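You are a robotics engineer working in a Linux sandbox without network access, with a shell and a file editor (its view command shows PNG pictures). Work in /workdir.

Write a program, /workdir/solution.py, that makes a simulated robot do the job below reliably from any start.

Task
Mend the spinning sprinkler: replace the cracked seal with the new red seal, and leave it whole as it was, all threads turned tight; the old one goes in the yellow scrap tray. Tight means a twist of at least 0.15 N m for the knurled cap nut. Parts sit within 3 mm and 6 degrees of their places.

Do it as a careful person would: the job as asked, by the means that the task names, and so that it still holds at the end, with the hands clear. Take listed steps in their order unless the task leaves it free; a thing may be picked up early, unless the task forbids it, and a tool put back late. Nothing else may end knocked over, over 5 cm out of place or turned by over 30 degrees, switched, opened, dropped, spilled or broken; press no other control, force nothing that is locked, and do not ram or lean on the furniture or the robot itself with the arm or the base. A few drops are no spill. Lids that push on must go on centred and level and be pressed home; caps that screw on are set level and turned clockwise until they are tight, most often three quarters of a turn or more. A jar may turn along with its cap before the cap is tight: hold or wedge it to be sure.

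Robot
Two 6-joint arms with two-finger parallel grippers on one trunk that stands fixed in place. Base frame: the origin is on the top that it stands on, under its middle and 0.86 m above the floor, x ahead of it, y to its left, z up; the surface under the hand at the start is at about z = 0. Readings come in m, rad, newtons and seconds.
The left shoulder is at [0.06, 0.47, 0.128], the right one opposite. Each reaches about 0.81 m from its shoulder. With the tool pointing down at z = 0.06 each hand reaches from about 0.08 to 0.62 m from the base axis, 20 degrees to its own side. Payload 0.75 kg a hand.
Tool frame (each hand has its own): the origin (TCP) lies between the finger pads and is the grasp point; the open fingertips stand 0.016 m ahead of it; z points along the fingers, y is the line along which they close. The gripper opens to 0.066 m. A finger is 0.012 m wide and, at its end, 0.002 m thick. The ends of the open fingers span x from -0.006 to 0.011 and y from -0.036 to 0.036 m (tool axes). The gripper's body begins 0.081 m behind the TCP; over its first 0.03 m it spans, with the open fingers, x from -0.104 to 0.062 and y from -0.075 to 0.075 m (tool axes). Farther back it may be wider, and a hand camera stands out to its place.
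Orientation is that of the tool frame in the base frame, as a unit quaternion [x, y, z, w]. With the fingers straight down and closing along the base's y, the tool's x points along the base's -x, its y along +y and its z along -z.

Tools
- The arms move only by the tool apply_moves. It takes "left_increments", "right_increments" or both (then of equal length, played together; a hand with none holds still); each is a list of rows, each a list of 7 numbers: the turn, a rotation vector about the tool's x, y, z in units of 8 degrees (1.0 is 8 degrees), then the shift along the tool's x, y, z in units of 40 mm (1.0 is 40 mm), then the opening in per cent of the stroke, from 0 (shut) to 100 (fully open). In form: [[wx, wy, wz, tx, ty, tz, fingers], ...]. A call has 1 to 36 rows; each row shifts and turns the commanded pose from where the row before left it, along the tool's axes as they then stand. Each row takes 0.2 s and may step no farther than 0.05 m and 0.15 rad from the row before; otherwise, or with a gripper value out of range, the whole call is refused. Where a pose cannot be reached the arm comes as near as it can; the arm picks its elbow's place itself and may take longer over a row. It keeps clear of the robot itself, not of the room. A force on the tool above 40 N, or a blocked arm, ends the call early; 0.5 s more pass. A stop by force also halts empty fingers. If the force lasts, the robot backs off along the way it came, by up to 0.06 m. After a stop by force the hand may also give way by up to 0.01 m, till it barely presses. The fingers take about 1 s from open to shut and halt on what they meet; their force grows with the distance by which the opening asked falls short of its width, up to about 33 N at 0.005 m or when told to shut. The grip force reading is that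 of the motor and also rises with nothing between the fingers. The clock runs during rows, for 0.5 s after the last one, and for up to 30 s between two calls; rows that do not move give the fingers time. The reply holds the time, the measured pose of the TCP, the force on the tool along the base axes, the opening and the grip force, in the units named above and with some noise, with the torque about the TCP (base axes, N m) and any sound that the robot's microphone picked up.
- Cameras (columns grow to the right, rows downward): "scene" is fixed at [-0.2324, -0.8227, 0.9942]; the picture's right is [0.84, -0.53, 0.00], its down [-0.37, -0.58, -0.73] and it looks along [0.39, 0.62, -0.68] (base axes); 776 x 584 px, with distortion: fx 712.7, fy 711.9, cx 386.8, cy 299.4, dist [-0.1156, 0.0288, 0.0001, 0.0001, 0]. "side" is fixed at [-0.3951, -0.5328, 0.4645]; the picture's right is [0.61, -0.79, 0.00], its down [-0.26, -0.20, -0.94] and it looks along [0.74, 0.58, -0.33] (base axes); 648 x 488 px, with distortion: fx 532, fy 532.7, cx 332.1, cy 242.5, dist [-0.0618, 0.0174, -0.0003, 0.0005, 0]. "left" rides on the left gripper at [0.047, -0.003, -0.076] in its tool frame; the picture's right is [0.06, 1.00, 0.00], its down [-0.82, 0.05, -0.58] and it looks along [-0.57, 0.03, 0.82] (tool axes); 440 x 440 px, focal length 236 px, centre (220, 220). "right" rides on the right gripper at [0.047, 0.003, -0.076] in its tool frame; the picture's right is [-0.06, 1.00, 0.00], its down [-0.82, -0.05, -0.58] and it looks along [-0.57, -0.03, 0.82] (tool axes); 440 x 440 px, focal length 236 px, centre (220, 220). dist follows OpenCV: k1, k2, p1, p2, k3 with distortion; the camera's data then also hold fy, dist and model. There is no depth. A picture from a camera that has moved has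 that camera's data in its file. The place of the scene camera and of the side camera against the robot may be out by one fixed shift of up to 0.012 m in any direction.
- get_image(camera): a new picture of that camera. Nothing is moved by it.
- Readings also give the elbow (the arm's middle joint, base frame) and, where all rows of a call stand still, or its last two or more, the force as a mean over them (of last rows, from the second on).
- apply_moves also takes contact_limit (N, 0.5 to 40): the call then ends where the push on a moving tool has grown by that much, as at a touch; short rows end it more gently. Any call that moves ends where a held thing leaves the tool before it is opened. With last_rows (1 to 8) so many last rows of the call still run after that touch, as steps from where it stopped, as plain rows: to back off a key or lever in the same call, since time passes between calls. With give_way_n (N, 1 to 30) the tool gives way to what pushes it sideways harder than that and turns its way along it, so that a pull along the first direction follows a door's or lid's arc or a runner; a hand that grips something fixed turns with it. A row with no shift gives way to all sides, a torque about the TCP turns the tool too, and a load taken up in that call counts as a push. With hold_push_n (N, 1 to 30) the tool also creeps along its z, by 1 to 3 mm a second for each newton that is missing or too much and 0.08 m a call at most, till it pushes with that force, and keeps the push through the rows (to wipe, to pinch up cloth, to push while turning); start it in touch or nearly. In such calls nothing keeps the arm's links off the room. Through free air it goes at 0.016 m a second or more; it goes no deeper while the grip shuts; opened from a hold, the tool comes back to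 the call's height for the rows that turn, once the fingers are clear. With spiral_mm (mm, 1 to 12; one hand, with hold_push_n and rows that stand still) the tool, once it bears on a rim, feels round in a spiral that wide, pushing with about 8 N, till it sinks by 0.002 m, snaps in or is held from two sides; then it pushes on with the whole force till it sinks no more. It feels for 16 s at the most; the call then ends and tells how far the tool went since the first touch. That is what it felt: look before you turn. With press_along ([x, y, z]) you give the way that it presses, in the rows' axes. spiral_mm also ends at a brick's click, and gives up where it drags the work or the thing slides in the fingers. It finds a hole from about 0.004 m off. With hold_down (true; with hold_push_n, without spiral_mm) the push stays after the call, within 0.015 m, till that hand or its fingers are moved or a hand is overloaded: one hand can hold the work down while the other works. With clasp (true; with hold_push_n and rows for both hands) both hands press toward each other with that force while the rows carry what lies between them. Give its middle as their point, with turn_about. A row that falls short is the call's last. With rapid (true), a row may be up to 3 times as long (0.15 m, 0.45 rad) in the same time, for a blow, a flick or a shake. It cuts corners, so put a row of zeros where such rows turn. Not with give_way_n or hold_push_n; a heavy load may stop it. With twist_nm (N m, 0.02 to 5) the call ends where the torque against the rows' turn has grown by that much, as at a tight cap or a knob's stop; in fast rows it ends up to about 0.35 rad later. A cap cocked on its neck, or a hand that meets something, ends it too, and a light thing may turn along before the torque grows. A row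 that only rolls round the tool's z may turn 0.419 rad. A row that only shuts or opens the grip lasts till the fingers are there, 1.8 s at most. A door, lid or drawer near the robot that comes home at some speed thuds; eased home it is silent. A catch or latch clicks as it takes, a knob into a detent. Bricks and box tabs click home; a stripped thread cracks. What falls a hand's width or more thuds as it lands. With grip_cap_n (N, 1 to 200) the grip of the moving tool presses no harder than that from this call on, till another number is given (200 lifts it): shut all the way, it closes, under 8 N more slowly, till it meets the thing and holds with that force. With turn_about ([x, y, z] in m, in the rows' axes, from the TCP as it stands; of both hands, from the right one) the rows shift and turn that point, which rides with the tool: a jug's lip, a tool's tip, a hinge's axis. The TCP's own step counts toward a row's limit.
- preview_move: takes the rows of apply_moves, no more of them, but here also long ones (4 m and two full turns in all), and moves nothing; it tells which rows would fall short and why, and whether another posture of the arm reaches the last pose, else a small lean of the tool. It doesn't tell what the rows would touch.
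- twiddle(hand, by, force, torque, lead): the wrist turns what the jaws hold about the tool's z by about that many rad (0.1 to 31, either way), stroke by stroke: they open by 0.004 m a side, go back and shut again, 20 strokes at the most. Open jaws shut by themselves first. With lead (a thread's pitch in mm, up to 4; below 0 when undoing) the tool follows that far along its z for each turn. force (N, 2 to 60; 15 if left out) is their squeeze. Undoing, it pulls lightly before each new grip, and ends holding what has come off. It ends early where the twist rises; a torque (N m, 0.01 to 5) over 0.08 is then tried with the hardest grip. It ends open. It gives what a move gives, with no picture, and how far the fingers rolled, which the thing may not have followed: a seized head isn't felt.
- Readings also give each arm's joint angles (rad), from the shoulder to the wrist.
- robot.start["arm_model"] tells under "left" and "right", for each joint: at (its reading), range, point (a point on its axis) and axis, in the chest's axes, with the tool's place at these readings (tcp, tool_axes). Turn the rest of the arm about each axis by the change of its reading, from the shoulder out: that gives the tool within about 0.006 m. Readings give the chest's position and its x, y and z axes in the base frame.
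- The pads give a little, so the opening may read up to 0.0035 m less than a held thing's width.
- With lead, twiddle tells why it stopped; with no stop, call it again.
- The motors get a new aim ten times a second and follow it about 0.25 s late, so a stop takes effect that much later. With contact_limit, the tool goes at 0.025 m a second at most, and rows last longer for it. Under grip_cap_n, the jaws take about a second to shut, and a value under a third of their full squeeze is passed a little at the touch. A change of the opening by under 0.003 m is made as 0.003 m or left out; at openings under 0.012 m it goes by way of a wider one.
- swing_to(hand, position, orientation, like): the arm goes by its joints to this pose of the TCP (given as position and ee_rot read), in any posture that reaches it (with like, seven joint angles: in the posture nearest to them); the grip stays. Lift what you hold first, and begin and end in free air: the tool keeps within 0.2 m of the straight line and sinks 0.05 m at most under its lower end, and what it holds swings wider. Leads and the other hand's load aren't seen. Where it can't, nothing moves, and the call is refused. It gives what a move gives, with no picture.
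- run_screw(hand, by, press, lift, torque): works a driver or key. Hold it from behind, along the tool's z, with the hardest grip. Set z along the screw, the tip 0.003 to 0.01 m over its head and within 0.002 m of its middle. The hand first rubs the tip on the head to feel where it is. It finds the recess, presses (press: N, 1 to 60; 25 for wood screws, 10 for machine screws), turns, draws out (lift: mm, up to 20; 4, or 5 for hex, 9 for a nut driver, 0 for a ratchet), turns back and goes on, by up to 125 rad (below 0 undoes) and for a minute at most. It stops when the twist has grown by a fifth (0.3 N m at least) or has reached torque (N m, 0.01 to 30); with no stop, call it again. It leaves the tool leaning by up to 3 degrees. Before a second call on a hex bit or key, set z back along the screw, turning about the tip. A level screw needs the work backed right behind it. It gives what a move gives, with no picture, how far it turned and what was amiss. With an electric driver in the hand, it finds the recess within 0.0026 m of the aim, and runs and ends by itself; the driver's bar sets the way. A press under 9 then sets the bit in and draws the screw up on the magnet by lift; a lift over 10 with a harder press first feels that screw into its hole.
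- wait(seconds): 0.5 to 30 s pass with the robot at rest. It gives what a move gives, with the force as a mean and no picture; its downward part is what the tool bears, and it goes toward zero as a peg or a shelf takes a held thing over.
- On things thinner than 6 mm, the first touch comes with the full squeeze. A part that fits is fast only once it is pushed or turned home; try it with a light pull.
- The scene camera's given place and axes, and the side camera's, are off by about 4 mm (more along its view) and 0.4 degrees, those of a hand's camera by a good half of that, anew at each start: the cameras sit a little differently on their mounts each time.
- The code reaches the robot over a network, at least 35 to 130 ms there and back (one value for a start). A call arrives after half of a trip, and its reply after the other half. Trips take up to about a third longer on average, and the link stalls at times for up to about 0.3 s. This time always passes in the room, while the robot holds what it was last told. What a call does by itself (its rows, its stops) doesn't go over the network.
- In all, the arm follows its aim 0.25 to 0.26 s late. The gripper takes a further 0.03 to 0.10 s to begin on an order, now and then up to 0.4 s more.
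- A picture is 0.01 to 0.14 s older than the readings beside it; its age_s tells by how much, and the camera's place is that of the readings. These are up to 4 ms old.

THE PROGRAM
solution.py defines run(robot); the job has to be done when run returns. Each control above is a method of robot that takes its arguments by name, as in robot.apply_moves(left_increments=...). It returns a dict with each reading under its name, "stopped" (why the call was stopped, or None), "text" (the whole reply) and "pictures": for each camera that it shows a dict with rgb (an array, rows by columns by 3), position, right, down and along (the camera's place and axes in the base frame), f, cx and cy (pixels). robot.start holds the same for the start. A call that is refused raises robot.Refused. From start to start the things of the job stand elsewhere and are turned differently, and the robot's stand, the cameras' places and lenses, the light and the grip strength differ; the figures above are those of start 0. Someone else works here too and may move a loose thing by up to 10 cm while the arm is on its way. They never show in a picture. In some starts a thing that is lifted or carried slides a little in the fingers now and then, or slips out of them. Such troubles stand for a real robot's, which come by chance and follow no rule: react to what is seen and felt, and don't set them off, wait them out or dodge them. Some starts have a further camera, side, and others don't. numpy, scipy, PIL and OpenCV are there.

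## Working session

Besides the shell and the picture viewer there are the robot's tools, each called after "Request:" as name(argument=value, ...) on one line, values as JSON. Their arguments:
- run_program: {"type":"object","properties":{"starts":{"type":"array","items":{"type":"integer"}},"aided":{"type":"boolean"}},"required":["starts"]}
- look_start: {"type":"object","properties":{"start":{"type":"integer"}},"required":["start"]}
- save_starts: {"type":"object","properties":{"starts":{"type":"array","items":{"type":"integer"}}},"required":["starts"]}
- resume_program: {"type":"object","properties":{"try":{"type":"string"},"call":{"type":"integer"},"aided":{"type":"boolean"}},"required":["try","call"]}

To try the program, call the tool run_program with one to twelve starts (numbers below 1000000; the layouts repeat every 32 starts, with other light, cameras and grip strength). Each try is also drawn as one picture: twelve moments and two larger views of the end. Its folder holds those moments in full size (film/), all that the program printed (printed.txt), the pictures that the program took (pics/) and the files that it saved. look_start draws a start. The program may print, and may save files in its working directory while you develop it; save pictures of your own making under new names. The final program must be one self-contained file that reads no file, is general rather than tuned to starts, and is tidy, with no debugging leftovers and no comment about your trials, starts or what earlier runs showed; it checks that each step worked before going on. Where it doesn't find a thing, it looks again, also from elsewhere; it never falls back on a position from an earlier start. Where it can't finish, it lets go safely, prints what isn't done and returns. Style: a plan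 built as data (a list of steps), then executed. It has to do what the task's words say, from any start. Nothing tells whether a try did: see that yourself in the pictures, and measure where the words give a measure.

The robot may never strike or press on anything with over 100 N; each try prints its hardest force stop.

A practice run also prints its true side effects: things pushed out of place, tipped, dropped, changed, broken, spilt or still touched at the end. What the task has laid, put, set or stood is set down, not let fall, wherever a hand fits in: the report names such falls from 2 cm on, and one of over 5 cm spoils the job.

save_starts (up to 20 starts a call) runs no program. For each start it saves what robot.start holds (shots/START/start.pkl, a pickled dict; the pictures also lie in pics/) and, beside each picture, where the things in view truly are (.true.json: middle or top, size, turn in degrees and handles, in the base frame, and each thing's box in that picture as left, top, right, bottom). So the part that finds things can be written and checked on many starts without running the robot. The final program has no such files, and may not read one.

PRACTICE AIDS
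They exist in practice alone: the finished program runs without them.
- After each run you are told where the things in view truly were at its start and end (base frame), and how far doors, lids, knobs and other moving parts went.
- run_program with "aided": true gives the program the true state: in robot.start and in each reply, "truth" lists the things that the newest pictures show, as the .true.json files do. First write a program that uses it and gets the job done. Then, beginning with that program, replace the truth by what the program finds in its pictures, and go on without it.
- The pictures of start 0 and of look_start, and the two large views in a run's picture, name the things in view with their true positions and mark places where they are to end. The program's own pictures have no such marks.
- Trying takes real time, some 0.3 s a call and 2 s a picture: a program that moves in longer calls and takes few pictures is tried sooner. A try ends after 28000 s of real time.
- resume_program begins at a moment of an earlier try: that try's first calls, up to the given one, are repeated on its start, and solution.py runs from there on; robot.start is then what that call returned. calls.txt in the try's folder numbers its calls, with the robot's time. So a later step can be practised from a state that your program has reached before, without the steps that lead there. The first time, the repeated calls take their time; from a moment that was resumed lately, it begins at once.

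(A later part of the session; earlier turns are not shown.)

```bash
cd /workdir && cat build.sh && wc -l src/*.py dev/*.py && cat src/a_base.py src/b_vision.py
```

```text
#!/bin/sh
# build.sh [final]
cd /workdir
if [ "$1" = final ]; then cat src/*.py | grep -v -E '^\s*dbg\(|# dbg$' > solution.py; else cat src/*.py dev/rec.py > solution.py; fi
python3 -c "import ast;ast.parse(open('solution.py').read())" && wc -l solution.py
  108 src/a_base.py
  301 src/b_vision.py
   54 src/c_parts.py
  274 src/d_arm.py
  534 src/e_job.py
   55 dev/ba.py
   57 dev/cal.py
   44 dev/cal1.py
   25 dev/col.py
   17 dev/e.py
   39 dev/fake.py
   66 dev/fing.py
   25 dev/kin.py
   24 dev/lay.py
   87 dev/lib0.py
   16 dev/off.py
   40 dev/rec.py
   28 dev/u.py
 1794 total
"""Mend the spinning sprinkler: swap its cracked seal for the red one.

The arms' readings are too rough for the spindle's fit, so every part is
measured with a hand camera, by fitting its outline, just before it is touched
and again while it is held.  PLAN, at the end, lists the steps.
Lengths are in metres and angles in radians unless they are marked otherwise.
"""
from collections import namedtuple
from copy import copy

import cv2
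import numpy as np
from scipy.spatial.transform import Rotation

MM = 0.001
DEG = np.pi / 180
UP = np.array([0.0, 0.0, 1.0])


# ------------------------------------------------------------------ geometry

def turn(vector):
    return Rotation.from_rotvec(vector).as_matrix()


def turn_vector(matrix):
    return Rotation.from_matrix(matrix).as_rotvec()


def axes_matrix(*axes):
    u, _, v = np.linalg.svd(np.column_stack(axes))
    return u @ v


def length(v):
    return np.linalg.norm(v, axis=-1)


def unit(v):
    return v / np.maximum(length(v), 1e-12)[..., None]


def wrap(angle, period=2 * np.pi):
    return (angle + period / 2) % period - period / 2


def bearing(v):
    return np.arctan2(v[1], v[0])


def level(angle):
    """The level unit vectors with these bearings."""
    return np.stack([np.cos(angle), np.sin(angle), np.zeros_like(angle)], -1)


def at_height(point, z):
    return np.array([point[0], point[1], z])


def apart(a, b):
    """Distance as seen from above."""
    return length(np.asarray(a)[..., :2] - np.asarray(b)[..., :2])


def angle_between(a, b):
    return np.arctan2(length(np.cross(a, b)), a @ b)


def swing(a, b):
    """The shortest rotation that takes direction a to direction b."""
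    return turn(unit(np.cross(a, b)) * angle_between(a, b))


class Pose:
    """A frame with its origin p and its axes as the columns of R."""

    def __init__(self, p, R=None):
        self.p = np.array(p, float)
        self.R = np.eye(3) if R is None else R

    def __matmul__(self, other):
        return Pose(self.apply(other.p), self.R @ other.R)

    def apply(self, points):
        return points @ self.R.T + self.p

    def inverse(self):
        return Pose(-self.p @ self.R, self.R.T)

    def nudged(self, step):
        """Shifted by step[:3] and turned by step[3:], in its own axes."""
        return self @ Pose(step[:3], turn(step[3:]))

    def shifted(self, offset):
        return Pose(self.p + offset, self.R)

    def step_to(self, other):
        return np.r_[(other.p - self.p) @ self.R, turn_vector(self.R.T @ other.R)]

    @property
    def axis(self):
        return self.R[:, 2]

    @property
    def tilt(self):
        return angle_between(self.axis, UP)


# -------------------------------------------------------------------- vision

# A tint weighs a pixel's shares of red, green and blue, and its brightness.
GREEN = (-1, 1, 0, 0)
RED = (0.6, -0.9, 0.3, 0)
YELLOW = (0.25, 0.75, -1, 0)
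COPPER = (1, -0.5, -0.5, 0.005)
DARK = (0, 0, 0, -0.03)
PLAIN = (0, 0, 0, 0)

Fit = namedtuple("Fit", "pose cov support seen")


def sample(image, pixels, outside=0):
    """Image values at an (n, m, 2) array of pixel positions."""
    return cv2.remap(image, pixels.astype(np.float32), None, cv2.INTER_LINEAR,
                     borderValue=outside)


def paint(mask, corners, margin=2):
    polygon = [np.rint(corners).astype(np.int32)]
    cv2.fillPoly(mask, polygon, 1)
    cv2.polylines(mask, polygon, True, 1, 2 * margin)


class View:
    """A picture, the poses of its camera and tool, and a mask of what is in the way."""

    def __init__(self, picture, pose, tool):
        self.picture, self.pose, self.tool = picture, pose, tool
        self.focal = picture["f"]
        self.centre = np.array([picture["cx"], picture["cy"]]) - 0.5
        rgb = cv2.GaussianBlur(np.asarray(picture["rgb"], np.float32), (0, 0), 0.7)
        self.root = np.sqrt(rgb)
        self.shares = np.dstack([rgb / (rgb.sum(2, keepdims=True) + 20), self.root.mean(2)])
        self.hidden = np.ones(rgb.shape[:2], np.uint8)
        self.hidden[3:-3, 3:-3] = 0

    def project(self, points):
        local = (points - self.pose.p) @ self.pose.R
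        return local[..., :2] / np.maximum(local[..., 2:], 0.005) * self.focal + self.centre

    def behind(self, pieces, pose):
        """The same view with what these pieces cover masked out."""
        view = copy(self)
        view.hidden = self.hidden.copy()
        for piece in pieces:
            piece.cover(view.hidden, view, pose)
        return view

    def tinted(self, tint):
        return self.shares @ np.float32(tint)

    def edge_strength(self, pixels, normals, tints, width=1.0):
        """How sharply each tint ends along each normal, at (n, m, 2) pixels."""
        inner, outer = pixels - width * normals[:, None], pixels + width * normals[:, None]
        change = sample(self.shares, inner) - sample(self.shares, outer)
        contrast = length(sample(self.root, inner) - sample(self.root, outer))
        return np.maximum(contrast / 3 + (change * tints[:, None]).sum(2) / 0.06, 0)


class Solid:
    """A convex piece of a thing, given by points on its surface."""

    def __init__(self, tint, points, weight=1.0, opaque=True):
        self.tint, self.points, self.weight, self.opaque = tint, points, weight, opaque

    def corners(self, view, pose):
        pixels = view.project(pose.apply(self.points))
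        order = cv2.convexHull(pixels.astype(np.float32), returnPoints=False).ravel()
        order = np.r_[order, order[0]]
        return self.points[order], pixels[order]

    def outline(self, view, pose):
        """Points round the outline, and the direction in which it runs there."""
        points, pixels = self.corners(view, pose)
        way = np.r_[0, np.cumsum(length(np.diff(pixels, axis=0)))]
        stops = np.linspace(0, way[-1], int(np.clip(way[-1] / 3, 20, 80)), endpoint=False)
        before, here, after = (
            np.column_stack([np.interp((stops + shift) % way[-1], way, c) for c in points.T])
            for shift in (-1.5, 0, 1.5))
        return here, unit(after - before)

    def cover(self, mask, view, pose):
        if self.opaque:
            paint(mask, self.corners(view, pose)[1])


class Hoop:
    """A ring of thin tube round a thing's axis (mm)."""

    def __init__(self, tint, height, radius, tube, weight=1.0):
        self.tint, self.tube, self.weight = tint, tube * MM, weight
        spokes = level(np.linspace(0, 2 * np.pi, 60, endpoint=False))
        self.points = (spokes * radius + UP * height) * MM
        self.along = np.cross(UP, spokes)

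    def outline(self, view, pose):
        sight = self.points - pose.inverse().apply(view.pose.p)
        side = unit(np.cross(self.along, sight)) * self.tube
        return (np.vstack([self.points + side, self.points - side]),
                np.vstack([self.along, -self.along]))

    def cover(self, mask, view, pose):
        one, other = np.split(view.project(pose.apply(self.outline(view, pose)[0])), 2)
        paint(mask, np.vstack([one, one[:1], other, other[:1]]))


class Finger:
    """One finger as its hand's camera sees it, in the tool frame."""

    tint, weight = DARK, 1.0
    CORNERS = np.array([[13.76, 16.95, -14.18], [7.38, 1.13, 19.1],
                        [-1.86, 0.17, 16.57], [-20.86, 5.27, -38.05]]) * MM

    def __init__(self, side, opening):
        self.side = side
        self.points = (self.CORNERS + (0, opening / 2, 0)) * (1, side, 1)

    def outline(self, view, pose):
        stops = np.r_[np.linspace(0.25, 0.92, 16), 1.3, 1.5, 1.7, np.linspace(2.06, 2.99, 20)]
        along = np.diff(self.points, axis=0)[stops.astype(int)]
        return self.points[stops.astype(int)] + along * (stops % 1)[:, None], -self.side * unit(along)

    def cover(self, mask, view, pose):
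        pixels = view.project(pose.apply(self.points))
        far, low = view.centre[0] + self.side * mask.shape[1], mask.shape[0]
        paint(mask, np.vstack([pixels, (pixels[3, 0], low), (far, low), (far, pixels[0, 1])]))


def lathe(tint, *profile, **options):
    """A round Solid from (height, radius) pairs in mm."""
    spokes = level(np.linspace(0, 2 * np.pi, 72, endpoint=False))
    return Solid(tint, np.vstack([spokes * r + UP * z for z, r in profile]) * MM, **options)


def raised(piece, height):
    piece = copy(piece)
    piece.points = piece.points + UP * height
    return piece


class Edges:
    """The visible outline of a shape, whose pieces are listed nearest first."""

    def __init__(self, view, shape, pose):
        mask = view.hidden.copy()
        rows, total = [], 0
        for index, piece in enumerate(shape):
            points, along = piece.outline(view, pose)
            free = sample(mask, view.project(pose.apply(points))[None], 1)[0] == 0
            extras = np.tile([*piece.tint, piece.weight, index], (len(points), 1))
            rows.append(np.hstack([points, along, extras])[free])
            total += len(points)
            piece.cover(mask, view, pose)
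        rows = np.vstack(rows)
        self.view, self.seen = view, len(rows) / total
        self.points, self.tints = rows[:, :3], rows[:, 6:10]
        self.weights, self.piece = rows[:, 10], rows[:, 11]
        self.pixels = view.project(pose.apply(self.points))
        ahead = view.project(pose.apply(self.points + rows[:, 3:6] * 1e-4))
        self.normals = unit(ahead - self.pixels)[:, ::-1] * (1, -1)
        self.motion = np.stack([view.project(pose.nudged(step).apply(self.points)) - self.pixels
                                for step in np.eye(6) * 1e-5], 1) / 1e-5

    def votes(self, steps, width):
        """How well the picture agrees with the outline after each small step."""
        pixels = self.pixels[:, None] + steps @ self.motion
        strength = self.view.edge_strength(pixels, self.normals, self.tints, width)
        return (strength / (strength + 1.5)).mean(0)

    def offsets(self, reach):
        """How far out each point's edge is seen (pixels), and how clearly (0 to 1)."""
        way = np.arange(-reach - 0.5, reach + 0.6, 0.5)
        pixels = self.pixels[:, None] + way[:, None] * self.normals[:, None]
        strength = self.view.edge_strength(pixels, self.normals, self.tints)
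        before, here, after = strength[:, :-2], strength[:, 1:-1], strength[:, 2:]
        clear = here ** 2 / (here ** 2 + 1) * (here >= before) * (here >= after)
        best = (clear * np.exp(-0.5 * (way[1:-1] / reach) ** 2)).argmax(1)
        a, b, c, clear = (x[np.arange(len(best)), best] for x in (before, here, after, clear))
        fine = np.clip(0.25 * (a - c) / np.minimum(a - 2 * b + c, -1e-6), -0.25, 0.25)
        return way[best + 1] + fine, clear


def leeway(shift, tilt=0.0, along=(0, 0, 0)):
    """Covariance of a pose from its likely errors in mm and degrees."""
    sizes = np.r_[np.ones(3) * shift * MM, np.ones(2) * tilt * DEG, 0]
    along = np.r_[along, 0, 0, 0] * MM
    return np.diag(np.maximum(sizes, 1e-6) ** 2) + np.outer(along, along)


def seek(view, shape, pose, cov):
    """The pose within the leeway whose outline the picture supports best."""
    random = np.random.default_rng(0)
    steps = np.zeros((1, 6))
    edges = Edges(view, shape, pose)
    if len(edges.points) < 8:
        return pose
    for count, scale, width in ((2000, 1.0, 2.5), (800, 0.25, 1.5), (400, 0.08, 1.0)):
        noise = random.standard_normal((count, 6)) @ np.linalg.cholesky(cov).T
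        steps = np.vstack([steps, steps[np.arange(count) % len(steps)] + scale * noise])
        unlikely = (steps @ np.linalg.inv(cov) * steps).sum(1)
        steps = steps[np.argsort(0.003 * unlikely - edges.votes(steps, width))[:12]]
    return pose.nudged(steps[0])


def fit(view, shape, expected, cov, start=None):
    """Lay a shape's outline on the picture's edges, within the leeway cov."""
    pose, prior = start or expected, np.linalg.inv(cov)
    for reach in (5, 3, 2, 2):
        edges = Edges(view, shape, pose)
        if len(edges.points) < 8:
            return Fit(expected, cov, 0.0, 0.0)
        offsets, clear = edges.offsets(reach)
        slope = (edges.motion * edges.normals[:, None]).sum(2)
        step = np.zeros(6)
        for scale in np.array([0.8, 0.5, 0.3, 0.25, 0.25]) * reach:
            weights = edges.weights * clear / (1 + ((offsets - slope @ step) / scale) ** 2) ** 2
            information = prior + slope.T @ (slope * weights[:, None])
            step = np.linalg.solve(information,
                                   slope.T @ (weights * offsets) + prior @ pose.step_to(expected))
        pose = pose.nudged(step)
    agrees = (np.abs(offsets - slope @ step) < 0.9) & (clear > 0.25)
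    return Fit(pose, np.linalg.inv(information), agrees.mean(), edges.seen)


def match(view, shape, expected, cov):
    return fit(view, shape, expected, cov, seek(view, shape, expected, cov))


def floor_grid(centre, span, cell):
    """Points on a level square round a centre."""
    way = np.arange(-span, span + cell / 2, cell)
    x, y = np.meshgrid(way, way, indexing="ij")
    return centre + np.dstack([x, y, 0 * x])


# A patch is how a thing looks from far above: a disc or ring (mm) of some tint.
Patch = namedtuple("Patch", "tint faint full height inner outer")


def spot(view, patch, centre, span, count=3):
    """The likeliest places of a patch round a centre, as (score, place) pairs."""
    height, inner, outer = np.array(patch[3:]) * MM
    cell = np.clip((outer - inner) / 8, 1.5 * MM, 4 * MM)
    fringe = np.clip((outer - inner) / 2, 5 * MM, 15 * MM)
    grid = floor_grid(centre + UP * height, span + outer, cell)
    pixels = view.project(grid)
    free = 1 - sample(view.hidden, pixels, 1).astype(np.float32)
    tinted = sample(view.tinted(patch.tint), pixels)
    if inner:
        tinted = cv2.morphologyEx(tinted, cv2.MORPH_TOPHAT, np.ones((7, 7), np.uint8))
    tinted = np.clip((tinted - patch.faint) / (patch.full - patch.faint), 0, 1) * free
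    radius = length(floor_grid(np.zeros(3), np.ceil((outer + fringe) / cell) * cell, cell))
    body = (radius >= inner) & (radius <= outer)
    around = (radius >= inner - fringe) & (radius <= outer + fringe) & ~body

    def mean_over(area):
        kernel = np.float32(area / area.sum())
        seen = cv2.filter2D(free, -1, kernel, borderType=cv2.BORDER_CONSTANT)
        return cv2.filter2D(tinted, -1, kernel, borderType=cv2.BORDER_CONSTANT) / (0.3 + 0.7 * seen)

    score = (mean_over(body) - mean_over(around)) * (apart(grid, centre) <= span)
    found = []
    for _ in range(count):
        best = np.unravel_index(score.argmax(), score.shape)
        if score[best] > 0.15:
            found.append((score[best], grid[best] - UP * height))
        score[apart(grid, grid[best]) < outer] = 0
    return found


def spoke_bearing(sightings, tint, root, end, half_width, count):
    """The bearing of a thing's spokes, which run from root to end (r, z in mm).

    sightings: (view, the thing's pose in that view) pairs.
    """
    angles = np.arange(720) * DEG / 2
    radius, height = np.linspace(root, end, 16).T[..., None, None]
    middle, across = radius * level(angles) + height * UP, level(angles + np.pi / 2) * half_width
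    score = 0
    for view, pose in sightings:
        pose, image = Pose(pose.p, swing(UP, pose.axis)), view.tinted(tint)
        lines = [view.project(pose.apply((middle + k * across) * MM)) for k in (-1.4, -0.6, 0.6, 1.4)]
        a, b, c, d = (sample(image, line) for line in lines)
        free = sum(sample(view.hidden, line, 1) for line in lines) == 0
        score += (np.clip(np.minimum(b - a, c - d), 0, 0.15) * free).mean(0)
    score = score.reshape(count, -1).sum(0)
    return angles[sum(np.roll(score, k) * (7 - abs(k)) for k in range(-6, 7)).argmax()]


def bare_table(view, grid):
    """Which points of a grid the view shows free of anything big and pale."""
    pixels = view.project(grid)
    pale = np.uint8(view.root.min(2) > np.sqrt(135))
    pale = cv2.morphologyEx(pale | view.hidden, cv2.MORPH_CLOSE, np.ones((9, 9), np.uint8))
    _, regions, sizes, _ = cv2.connectedComponentsWithStats(1 - pale)
    bare = np.uint8((sizes[regions, cv2.CC_STAT_AREA] > 12000) & (regions > 0))
    return (sample(bare, pixels) > 0) & (apart(grid, view.pose.p) < 0.6)
```

```bash
cd /workdir && cat src/c_parts.py src/d_arm.py
```

```text
# --------------------------------------------------------- the things' shapes

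class Thing:
    """Something to be found.  A part's frame is at the middle of its underside.

    room: the radius that it takes up on the table.
    seat: the height of its underside when it is on the sprinkler.
    hold: how far above its underside the tool grips it.
    """

    def __init__(self, name, patch, room, shape=(), seat=0.0, hold=0.0):
        self.name, self.patch, self.room = name, patch, room
        self.shape, self.seat, self.hold = shape, seat, hold


SEAL_PROFILE = (0, 13.6), (0.6, 14.2), (13.4, 14.2), (14, 13.6)
RED_WALL = lathe(RED, *SEAL_PROFILE)
BLACK_WALL = lathe(DARK, *SEAL_PROFILE)
CAP = lathe(YELLOW, (0, 13.35), (15.3, 13.35), (19.7, 12), (21.8, 10.75), (23.6, 8.8),
            (24.9, 6.2), (25.8, 3.2))
HUB = lathe(YELLOW, (0.25, 12.2), (0.9, 12.85), (50.1, 12.85), (50.75, 12.2))
HUB_BORE = lathe(DARK, (50.75, 5.95))
RING = Hoop(COPPER, 18.4, 65.2, 2.78)
FOOT = lathe(GREEN, (0, 71.7), (8.8, 71.7))
SHAFT = lathe(YELLOW, (84, 5.85), (134.9, 5.85))
THREAD = lathe(YELLOW, (137, 4.8), (143.65, 4.8), (145.5, 3.97))

NEW_SEAL = Thing("red seal", Patch(RED, 0.06, 0.10, 12, 0, 15), 0.06,
                 [RED_WALL], seat=0.070, hold=0.021)
OLD_SEAL = Thing("cracked seal", Patch(DARK, -0.33, -0.26, 10, 0, 15), 0.02,
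                 [BLACK_WALL], seat=0.070, hold=0.019)
ROTOR = Thing("rotor", Patch(COPPER, 0.04, 0.12, 18, 62, 68), 0.12,
              [HUB_BORE, HUB, RING], seat=0.084, hold=0.039)
NUT = Thing("cap nut", Patch(YELLOW, 0.09, 0.14, 12, 0, 14), 0.02,
            [CAP], seat=0.136, hold=0.022)
TRAY = Thing("scrap tray", Patch(YELLOW, 0.10, 0.17, 20, 0, 60), 0.08)
SPRINKLER = Thing("sprinkler", Patch(GREEN, 0.05, 0.10, 5, 0, 72), 0.12, [FOOT])

SEATED_RING = raised(RING, ROTOR.seat)
SPINDLE_TOP = 0.146
PITCH = 1.5 * MM / (2 * np.pi)
THREAD_LENGTH = 9 * MM


def rotor_bearing(*sightings):
    """Which way one of the rotor's three arms points."""
    return spoke_bearing(sightings, COPPER, (22, 10.9), (58, 16.5), 3.6, 3)


def hose_bearing(*sightings):
    """Which way the foot's hose connector points."""
    return spoke_bearing(sightings, (0, 1, -1, 0), (22, 55), (48, 55), 6.5, 1)


# ---------------------------------------------------------------------- arms

class Setback(Exception):
    """A step did not work out this time."""


class Chain:
    """Kinematics of one arm's six joints."""

    JOINTS = [0, 1, 3, 4, 5, 6]

    def __init__(self, model, chest):
        self.tool = Pose(np.add(model["tcp"], chest), axes_matrix(*model["tool_axes"]))
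        self.points = np.array(model["point"])[self.JOINTS] + chest
        axes = unit(np.array(model["axis"])[self.JOINTS])
        self.signs = np.sign([axes[0] @ UP, 1, 1, 1, 1, axes[5] @ self.tool.axis])
        self.axes = axes * self.signs[:, None]
        self.zero = self.angles(model["at"])

    def angles(self, readings):
        """Readings as angles, with waist and roll counted the same way on both arms."""
        return np.array(readings)[self.JOINTS] * self.signs

    def forward(self, joints):
        """The tool's pose and the Jacobian."""
        link, axes, points = Pose(np.zeros(3)), [], []
        turns = turn(self.axes * (joints - self.zero)[:, None])
        for axis, point, rotation in zip(self.axes, self.points, turns):
            axes.append(link.R @ axis)
            points.append(link.apply(point))
            link = link @ Pose(point - rotation @ point, rotation)
        tool = link @ self.tool
        return tool, np.hstack([np.cross(axes, tool.p - np.array(points)), axes]).T

    def solve(self, goal, joints):
        joints = np.array(joints, float)
        for _ in range(40):
            tool, jacobian = self.forward(joints)
            miss = np.r_[goal.p - tool.p, turn_vector(goal.R @ tool.R.T)]
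            if np.abs(miss).max() < 1e-5:
                break
            step = np.linalg.solve(jacobian.T @ jacobian + 1e-5 * np.eye(6), jacobian.T @ miss)
            joints += step * min(1, 0.4 / np.abs(step).max())
            joints[2] = max(joints[2], 0.3)
        return joints


class Arm:
    """One arm with its gripper and camera.

    Poses are the readings corrected for the sag that the camera has measured.
    Each joint sticks until its command leads it by SLACK, so moves are planned
    in joint space with that lead added.
    """

    SLACK = np.array([2.0, 18.0, 7.0, 2.0, 2.0, 1.5]) * 1e-3
    DROOP = np.array([0.0, 20.0, 10.0, 0.0, 0.0, 0.0]) * 1e-3
    NOT_WORTH_REVERSING = np.array([0.5, 5.0, 2.0, 1.0, 1.0, 5.0]) * 1e-3
    WRIST = 0.2
    STRETCH = 0.593
    STROKE = 0.066
    ROLL = 2.8

    def __init__(self, robot, hand):
        self.robot, self.hand, self.reply = robot, hand, robot.start
        self.chain = Chain(robot.start["arm_model"][hand], robot.start["chest position"])
        self.shoulder = self.chain.points[1]
        self.side = side = np.sign(self.shoulder[1])
        self.mount = Pose((0.047, -0.0028 * side, -0.0755), axes_matrix(
            (0.0599 * side, 0.9982, 0), (-0.8165, 0.049 * side, -0.5752),
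            (-0.5742, 0.0345 * side, 0.818)))
        self.mount_error = np.zeros(3)
        self.album = []
        self.sag = np.eye(3)
        self.floor = 0.0
        self.lead = np.zeros(6)
        self.opening = self.STROKE

    def read(self, name):
        return np.array(self.reply[f"{self.hand}_{name}"], float)

    def azimuth(self, point):
        return bearing(point - self.shoulder)

    def sag_at(self, point):
        waist = turn(UP * self.azimuth(point))
        return waist @ self.sag @ waist.T

    def corrected(self, pose):
        return Pose(pose.p, self.sag_at(pose.p) @ pose.R)

    @property
    def tool(self):
        turned = Rotation.from_quat(self.read("ee_rot")).as_matrix()
        return self.corrected(Pose(self.read("position"), turned))

    @property
    def heading(self):
        return bearing(self.tool.R[:, 1]) - np.pi / 2

    @property
    def width(self):
        return float(self.read("width"))

    @property
    def joints(self):
        """The joint angles, sharpened with the finer reading of the tool's place."""
        joints = self.chain.angles(self.read("joint angles"))
        tool, jacobian = self.chain.forward(joints)
        shift = jacobian[:3]
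        return joints + shift.T @ np.linalg.solve(shift @ shift.T + 1e-3 * np.eye(3),
                                                  self.read("position") - tool.p)

    # Seeing

    def look(self):
        picture = self.robot.get_image(camera=self.hand)["pictures"][self.hand]
        if self.width > self.STROKE - MM and len(self.album) < 6:
            self.album.append(picture["rgb"])
            self.find_mount(picture)
        return self.view(picture)

    def view(self, picture):
        camera = Pose(picture["position"],
                      axes_matrix(picture["right"], picture["down"], picture["along"]))
        tool = self.corrected(camera @ self.mount.inverse())
        view = View(picture, tool @ self.mount.shifted(self.mount_error), tool)
        for side in (1, -1):
            Finger(side, self.width).cover(view.hidden, view, tool)
        return view

    def find_mount(self, picture):
        """Measure how the camera sits from where the open fingers appear."""
        tool = Pose(np.zeros(3))
        view = View({**picture, "rgb": np.mean(self.album, 0)}, self.mount, tool)
        fingers = [Finger(side, self.width) for side in (1, -1)]
        self.mount_error = -match(view, fingers, tool, leeway(2.5)).pose.p

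    def straighten(self, view, upright):
        """Learn the sag from an upright thing's apparent pose; returns its true place."""
        fix, pivot = swing(upright.axis, UP), view.tool.p
        waist = turn(UP * self.azimuth(pivot))
        self.sag = waist.T @ fix @ waist @ self.sag
        change = Pose(pivot - fix @ pivot, fix)
        view.pose, view.tool = change @ view.pose, change @ view.tool
        return change.apply(upright.p)

    # Reaching

    def stretch(self, pose):
        return length(pose.p - self.WRIST * pose.axis - self.shoulder)

    def within_reach(self, pose):
        """The pose, drawn level toward the shoulder as far as the arm needs."""
        wrist = pose.p - self.WRIST * pose.axis - self.shoulder
        excess = length(wrist[:2]) - np.sqrt((self.STRETCH + 6 * MM) ** 2 - wrist[2] ** 2)
        return pose.shifted(-level(bearing(wrist)) * max(excess, 0))

    def solve(self, goal):
        """Joint angles for a pose, with the wrist's roll inside its range."""
        goal = Pose(goal.p, self.sag_at(goal.p).T @ goal.R)
        joints = self.joints
        joints[5] += turn_vector(self.tool.R.T @ goal.R)[2]
        joints = self.chain.solve(goal, joints)
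        joints[5] = np.clip(wrap(joints[5]), -3, 3)
        return joints

    # Moving

    def play(self, steps, **options):
        rows = [[*map(float, np.r_[step[3:] / (8 * DEG), step[:3] / 0.04]),
                 100 * self.opening / self.STROKE] for step in steps]
        for first in range(0, len(rows), 36):
            self.reply = self.robot.apply_moves(
                **{f"{self.hand}_increments": rows[first:first + 36]}, **options)
            if self.reply["stopped"]:
                self.lead = np.minimum(self.DROOP, self.SLACK)
                break
        return self.reply["stopped"]

    def follow(self, path, touching=False):
        """Play a joint path.  In touch, lead beyond the slack is a push and is remembered."""
        lead, last = self.lead, path[0]
        commands = [last + lead]
        for joints in path[1:]:
            moving = np.abs(joints - last) > 3e-4
            wanted = np.where(moving, np.sign(joints - last) * self.SLACK,
                              np.clip(lead, -self.SLACK, self.SLACK))
            if len(commands) == 1 and (wanted * lead < -2e-5).any():
                commands += [last + (lead + wanted) / 2, last + wanted]
            lead, last = wanted, np.where(moving, joints, last)
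            commands.append(joints + lead)
        poses = [self.chain.forward(command - self.DROOP)[0] for command in commands]
        if self.play([a.step_to(b) for a, b in zip(poses, poses[1:] + poses[-1:])]):
            raise Setback(f"the {self.hand} arm was stopped: {self.reply['stopped']}")
        self.lead = commands[-1] - self.joints
        if not touching:
            self.lead = np.clip(self.lead, -self.SLACK, self.SLACK)

    def move(self, goal, pace=0.025, touching=False):
        """Go to a pose along a straight line."""
        start, end = self.joints, self.solve(goal)
        a, b = self.chain.forward(start)[0], self.chain.forward(end)[0]
        swivel = abs((end - start)[5] - (end - start)[0])
        count = int(max(length(b.p - a.p) / pace, (swivel + angle_between(a.axis, b.axis)) / 0.12)) + 1
        path = [start]
        for part in np.arange(1, count + 1) / count:
            joints = start + part * (end - start)
            between = Pose(a.p + part * (b.p - a.p), self.chain.forward(joints)[0].R)
            path.append(self.chain.solve(between, joints))
        self.follow(path, touching)

    def nudge(self, goal, touching=False):
        """A short, exact move that spares joints which would have to reverse for little."""
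        start = self.joints
        change = self.solve(goal) - start
        cost = self.chain.forward(start)[1] / np.array([0.2, 0.2, 1.5, 5, 5, 20])[:, None]
        free, step = np.ones(6, bool), change
        for _ in range(3):
            free &= (step * self.lead >= 0) | (np.abs(step) > self.NOT_WORTH_REVERSING)
            step = np.linalg.lstsq(cost * free, cost @ change, rcond=1e-6)[0]
        count = int(np.abs(step).max() / 0.015) + 1
        self.follow([start + step * i / count for i in range(count + 1)], touching)

    def settle(self, goal, within=0.5 * MM, height=1.5 * MM):
        """Nudge until the readings agree with a pose."""
        for _ in range(6):
            tool = self.tool
            if (apart(tool.p, goal.p) < within and abs(tool.p[2] - goal.p[2]) < height
                    and angle_between(tool.axis, goal.axis) < 0.6 * DEG):
                break
            self.nudge(goal)

    def creep(self, goal, step, lag=3.5 * MM):
        """Go straight up or down to a pose; gives up (False) once the hand lags behind."""
        start = self.tool.p[2]
        count = int(abs(goal.p[2] - start) / step) + 1
        for height in np.linspace(start, goal.p[2], count + 1)[1:]:
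            self.nudge(Pose(at_height(goal.p, height), goal.R), touching=True)
            dbg('   creep', (self.tool.p - at_height(goal.p, height)) / MM, round(self.tool.p[2] / MM, 1), self.read('wrist_force'), self.read('moment'))
            if (height - self.tool.p[2]) * np.sign(goal.p[2] - start) > lag:
                return False
        return True

    def ease(self):
        """Stop pushing."""
        self.follow([self.joints] * 2)

    def travel(self, goal, clear):
        """Go to a pose by rising to a clear height, crossing and sinking."""
        tool, goal = self.tool, self.within_reach(goal)
        if apart(tool.p, goal.p) > 0.02:
            for stop in (tool, goal):
                if stop.p[2] < clear - 5 * MM:
                    self.move(self.within_reach(Pose(at_height(stop.p, clear), stop.R)))
        self.move(goal)

    def roll(self, to, advance=0.0, pace=0.35, **options):
        """Turn the wrist alone to an angle; returns the angle turned and any stop."""
        start = self.joints[5]
        count = int(abs(to - start) / pace) + 1
        stop = self.play([np.array([0, 0, advance, 0, 0, to - start]) / count] * count, **options)
        return self.joints[5] - start, stop

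    def grip(self, opening):
        self.opening = opening
        self.play([np.zeros(6)] * 2)


def pointing_down(point, heading, lean=0.0):
    """A tool pose whose camera faces the heading, with the fingers leaning that way."""
    return Pose(point, turn(UP * heading) @ turn((0, np.pi - lean, 0)))
```

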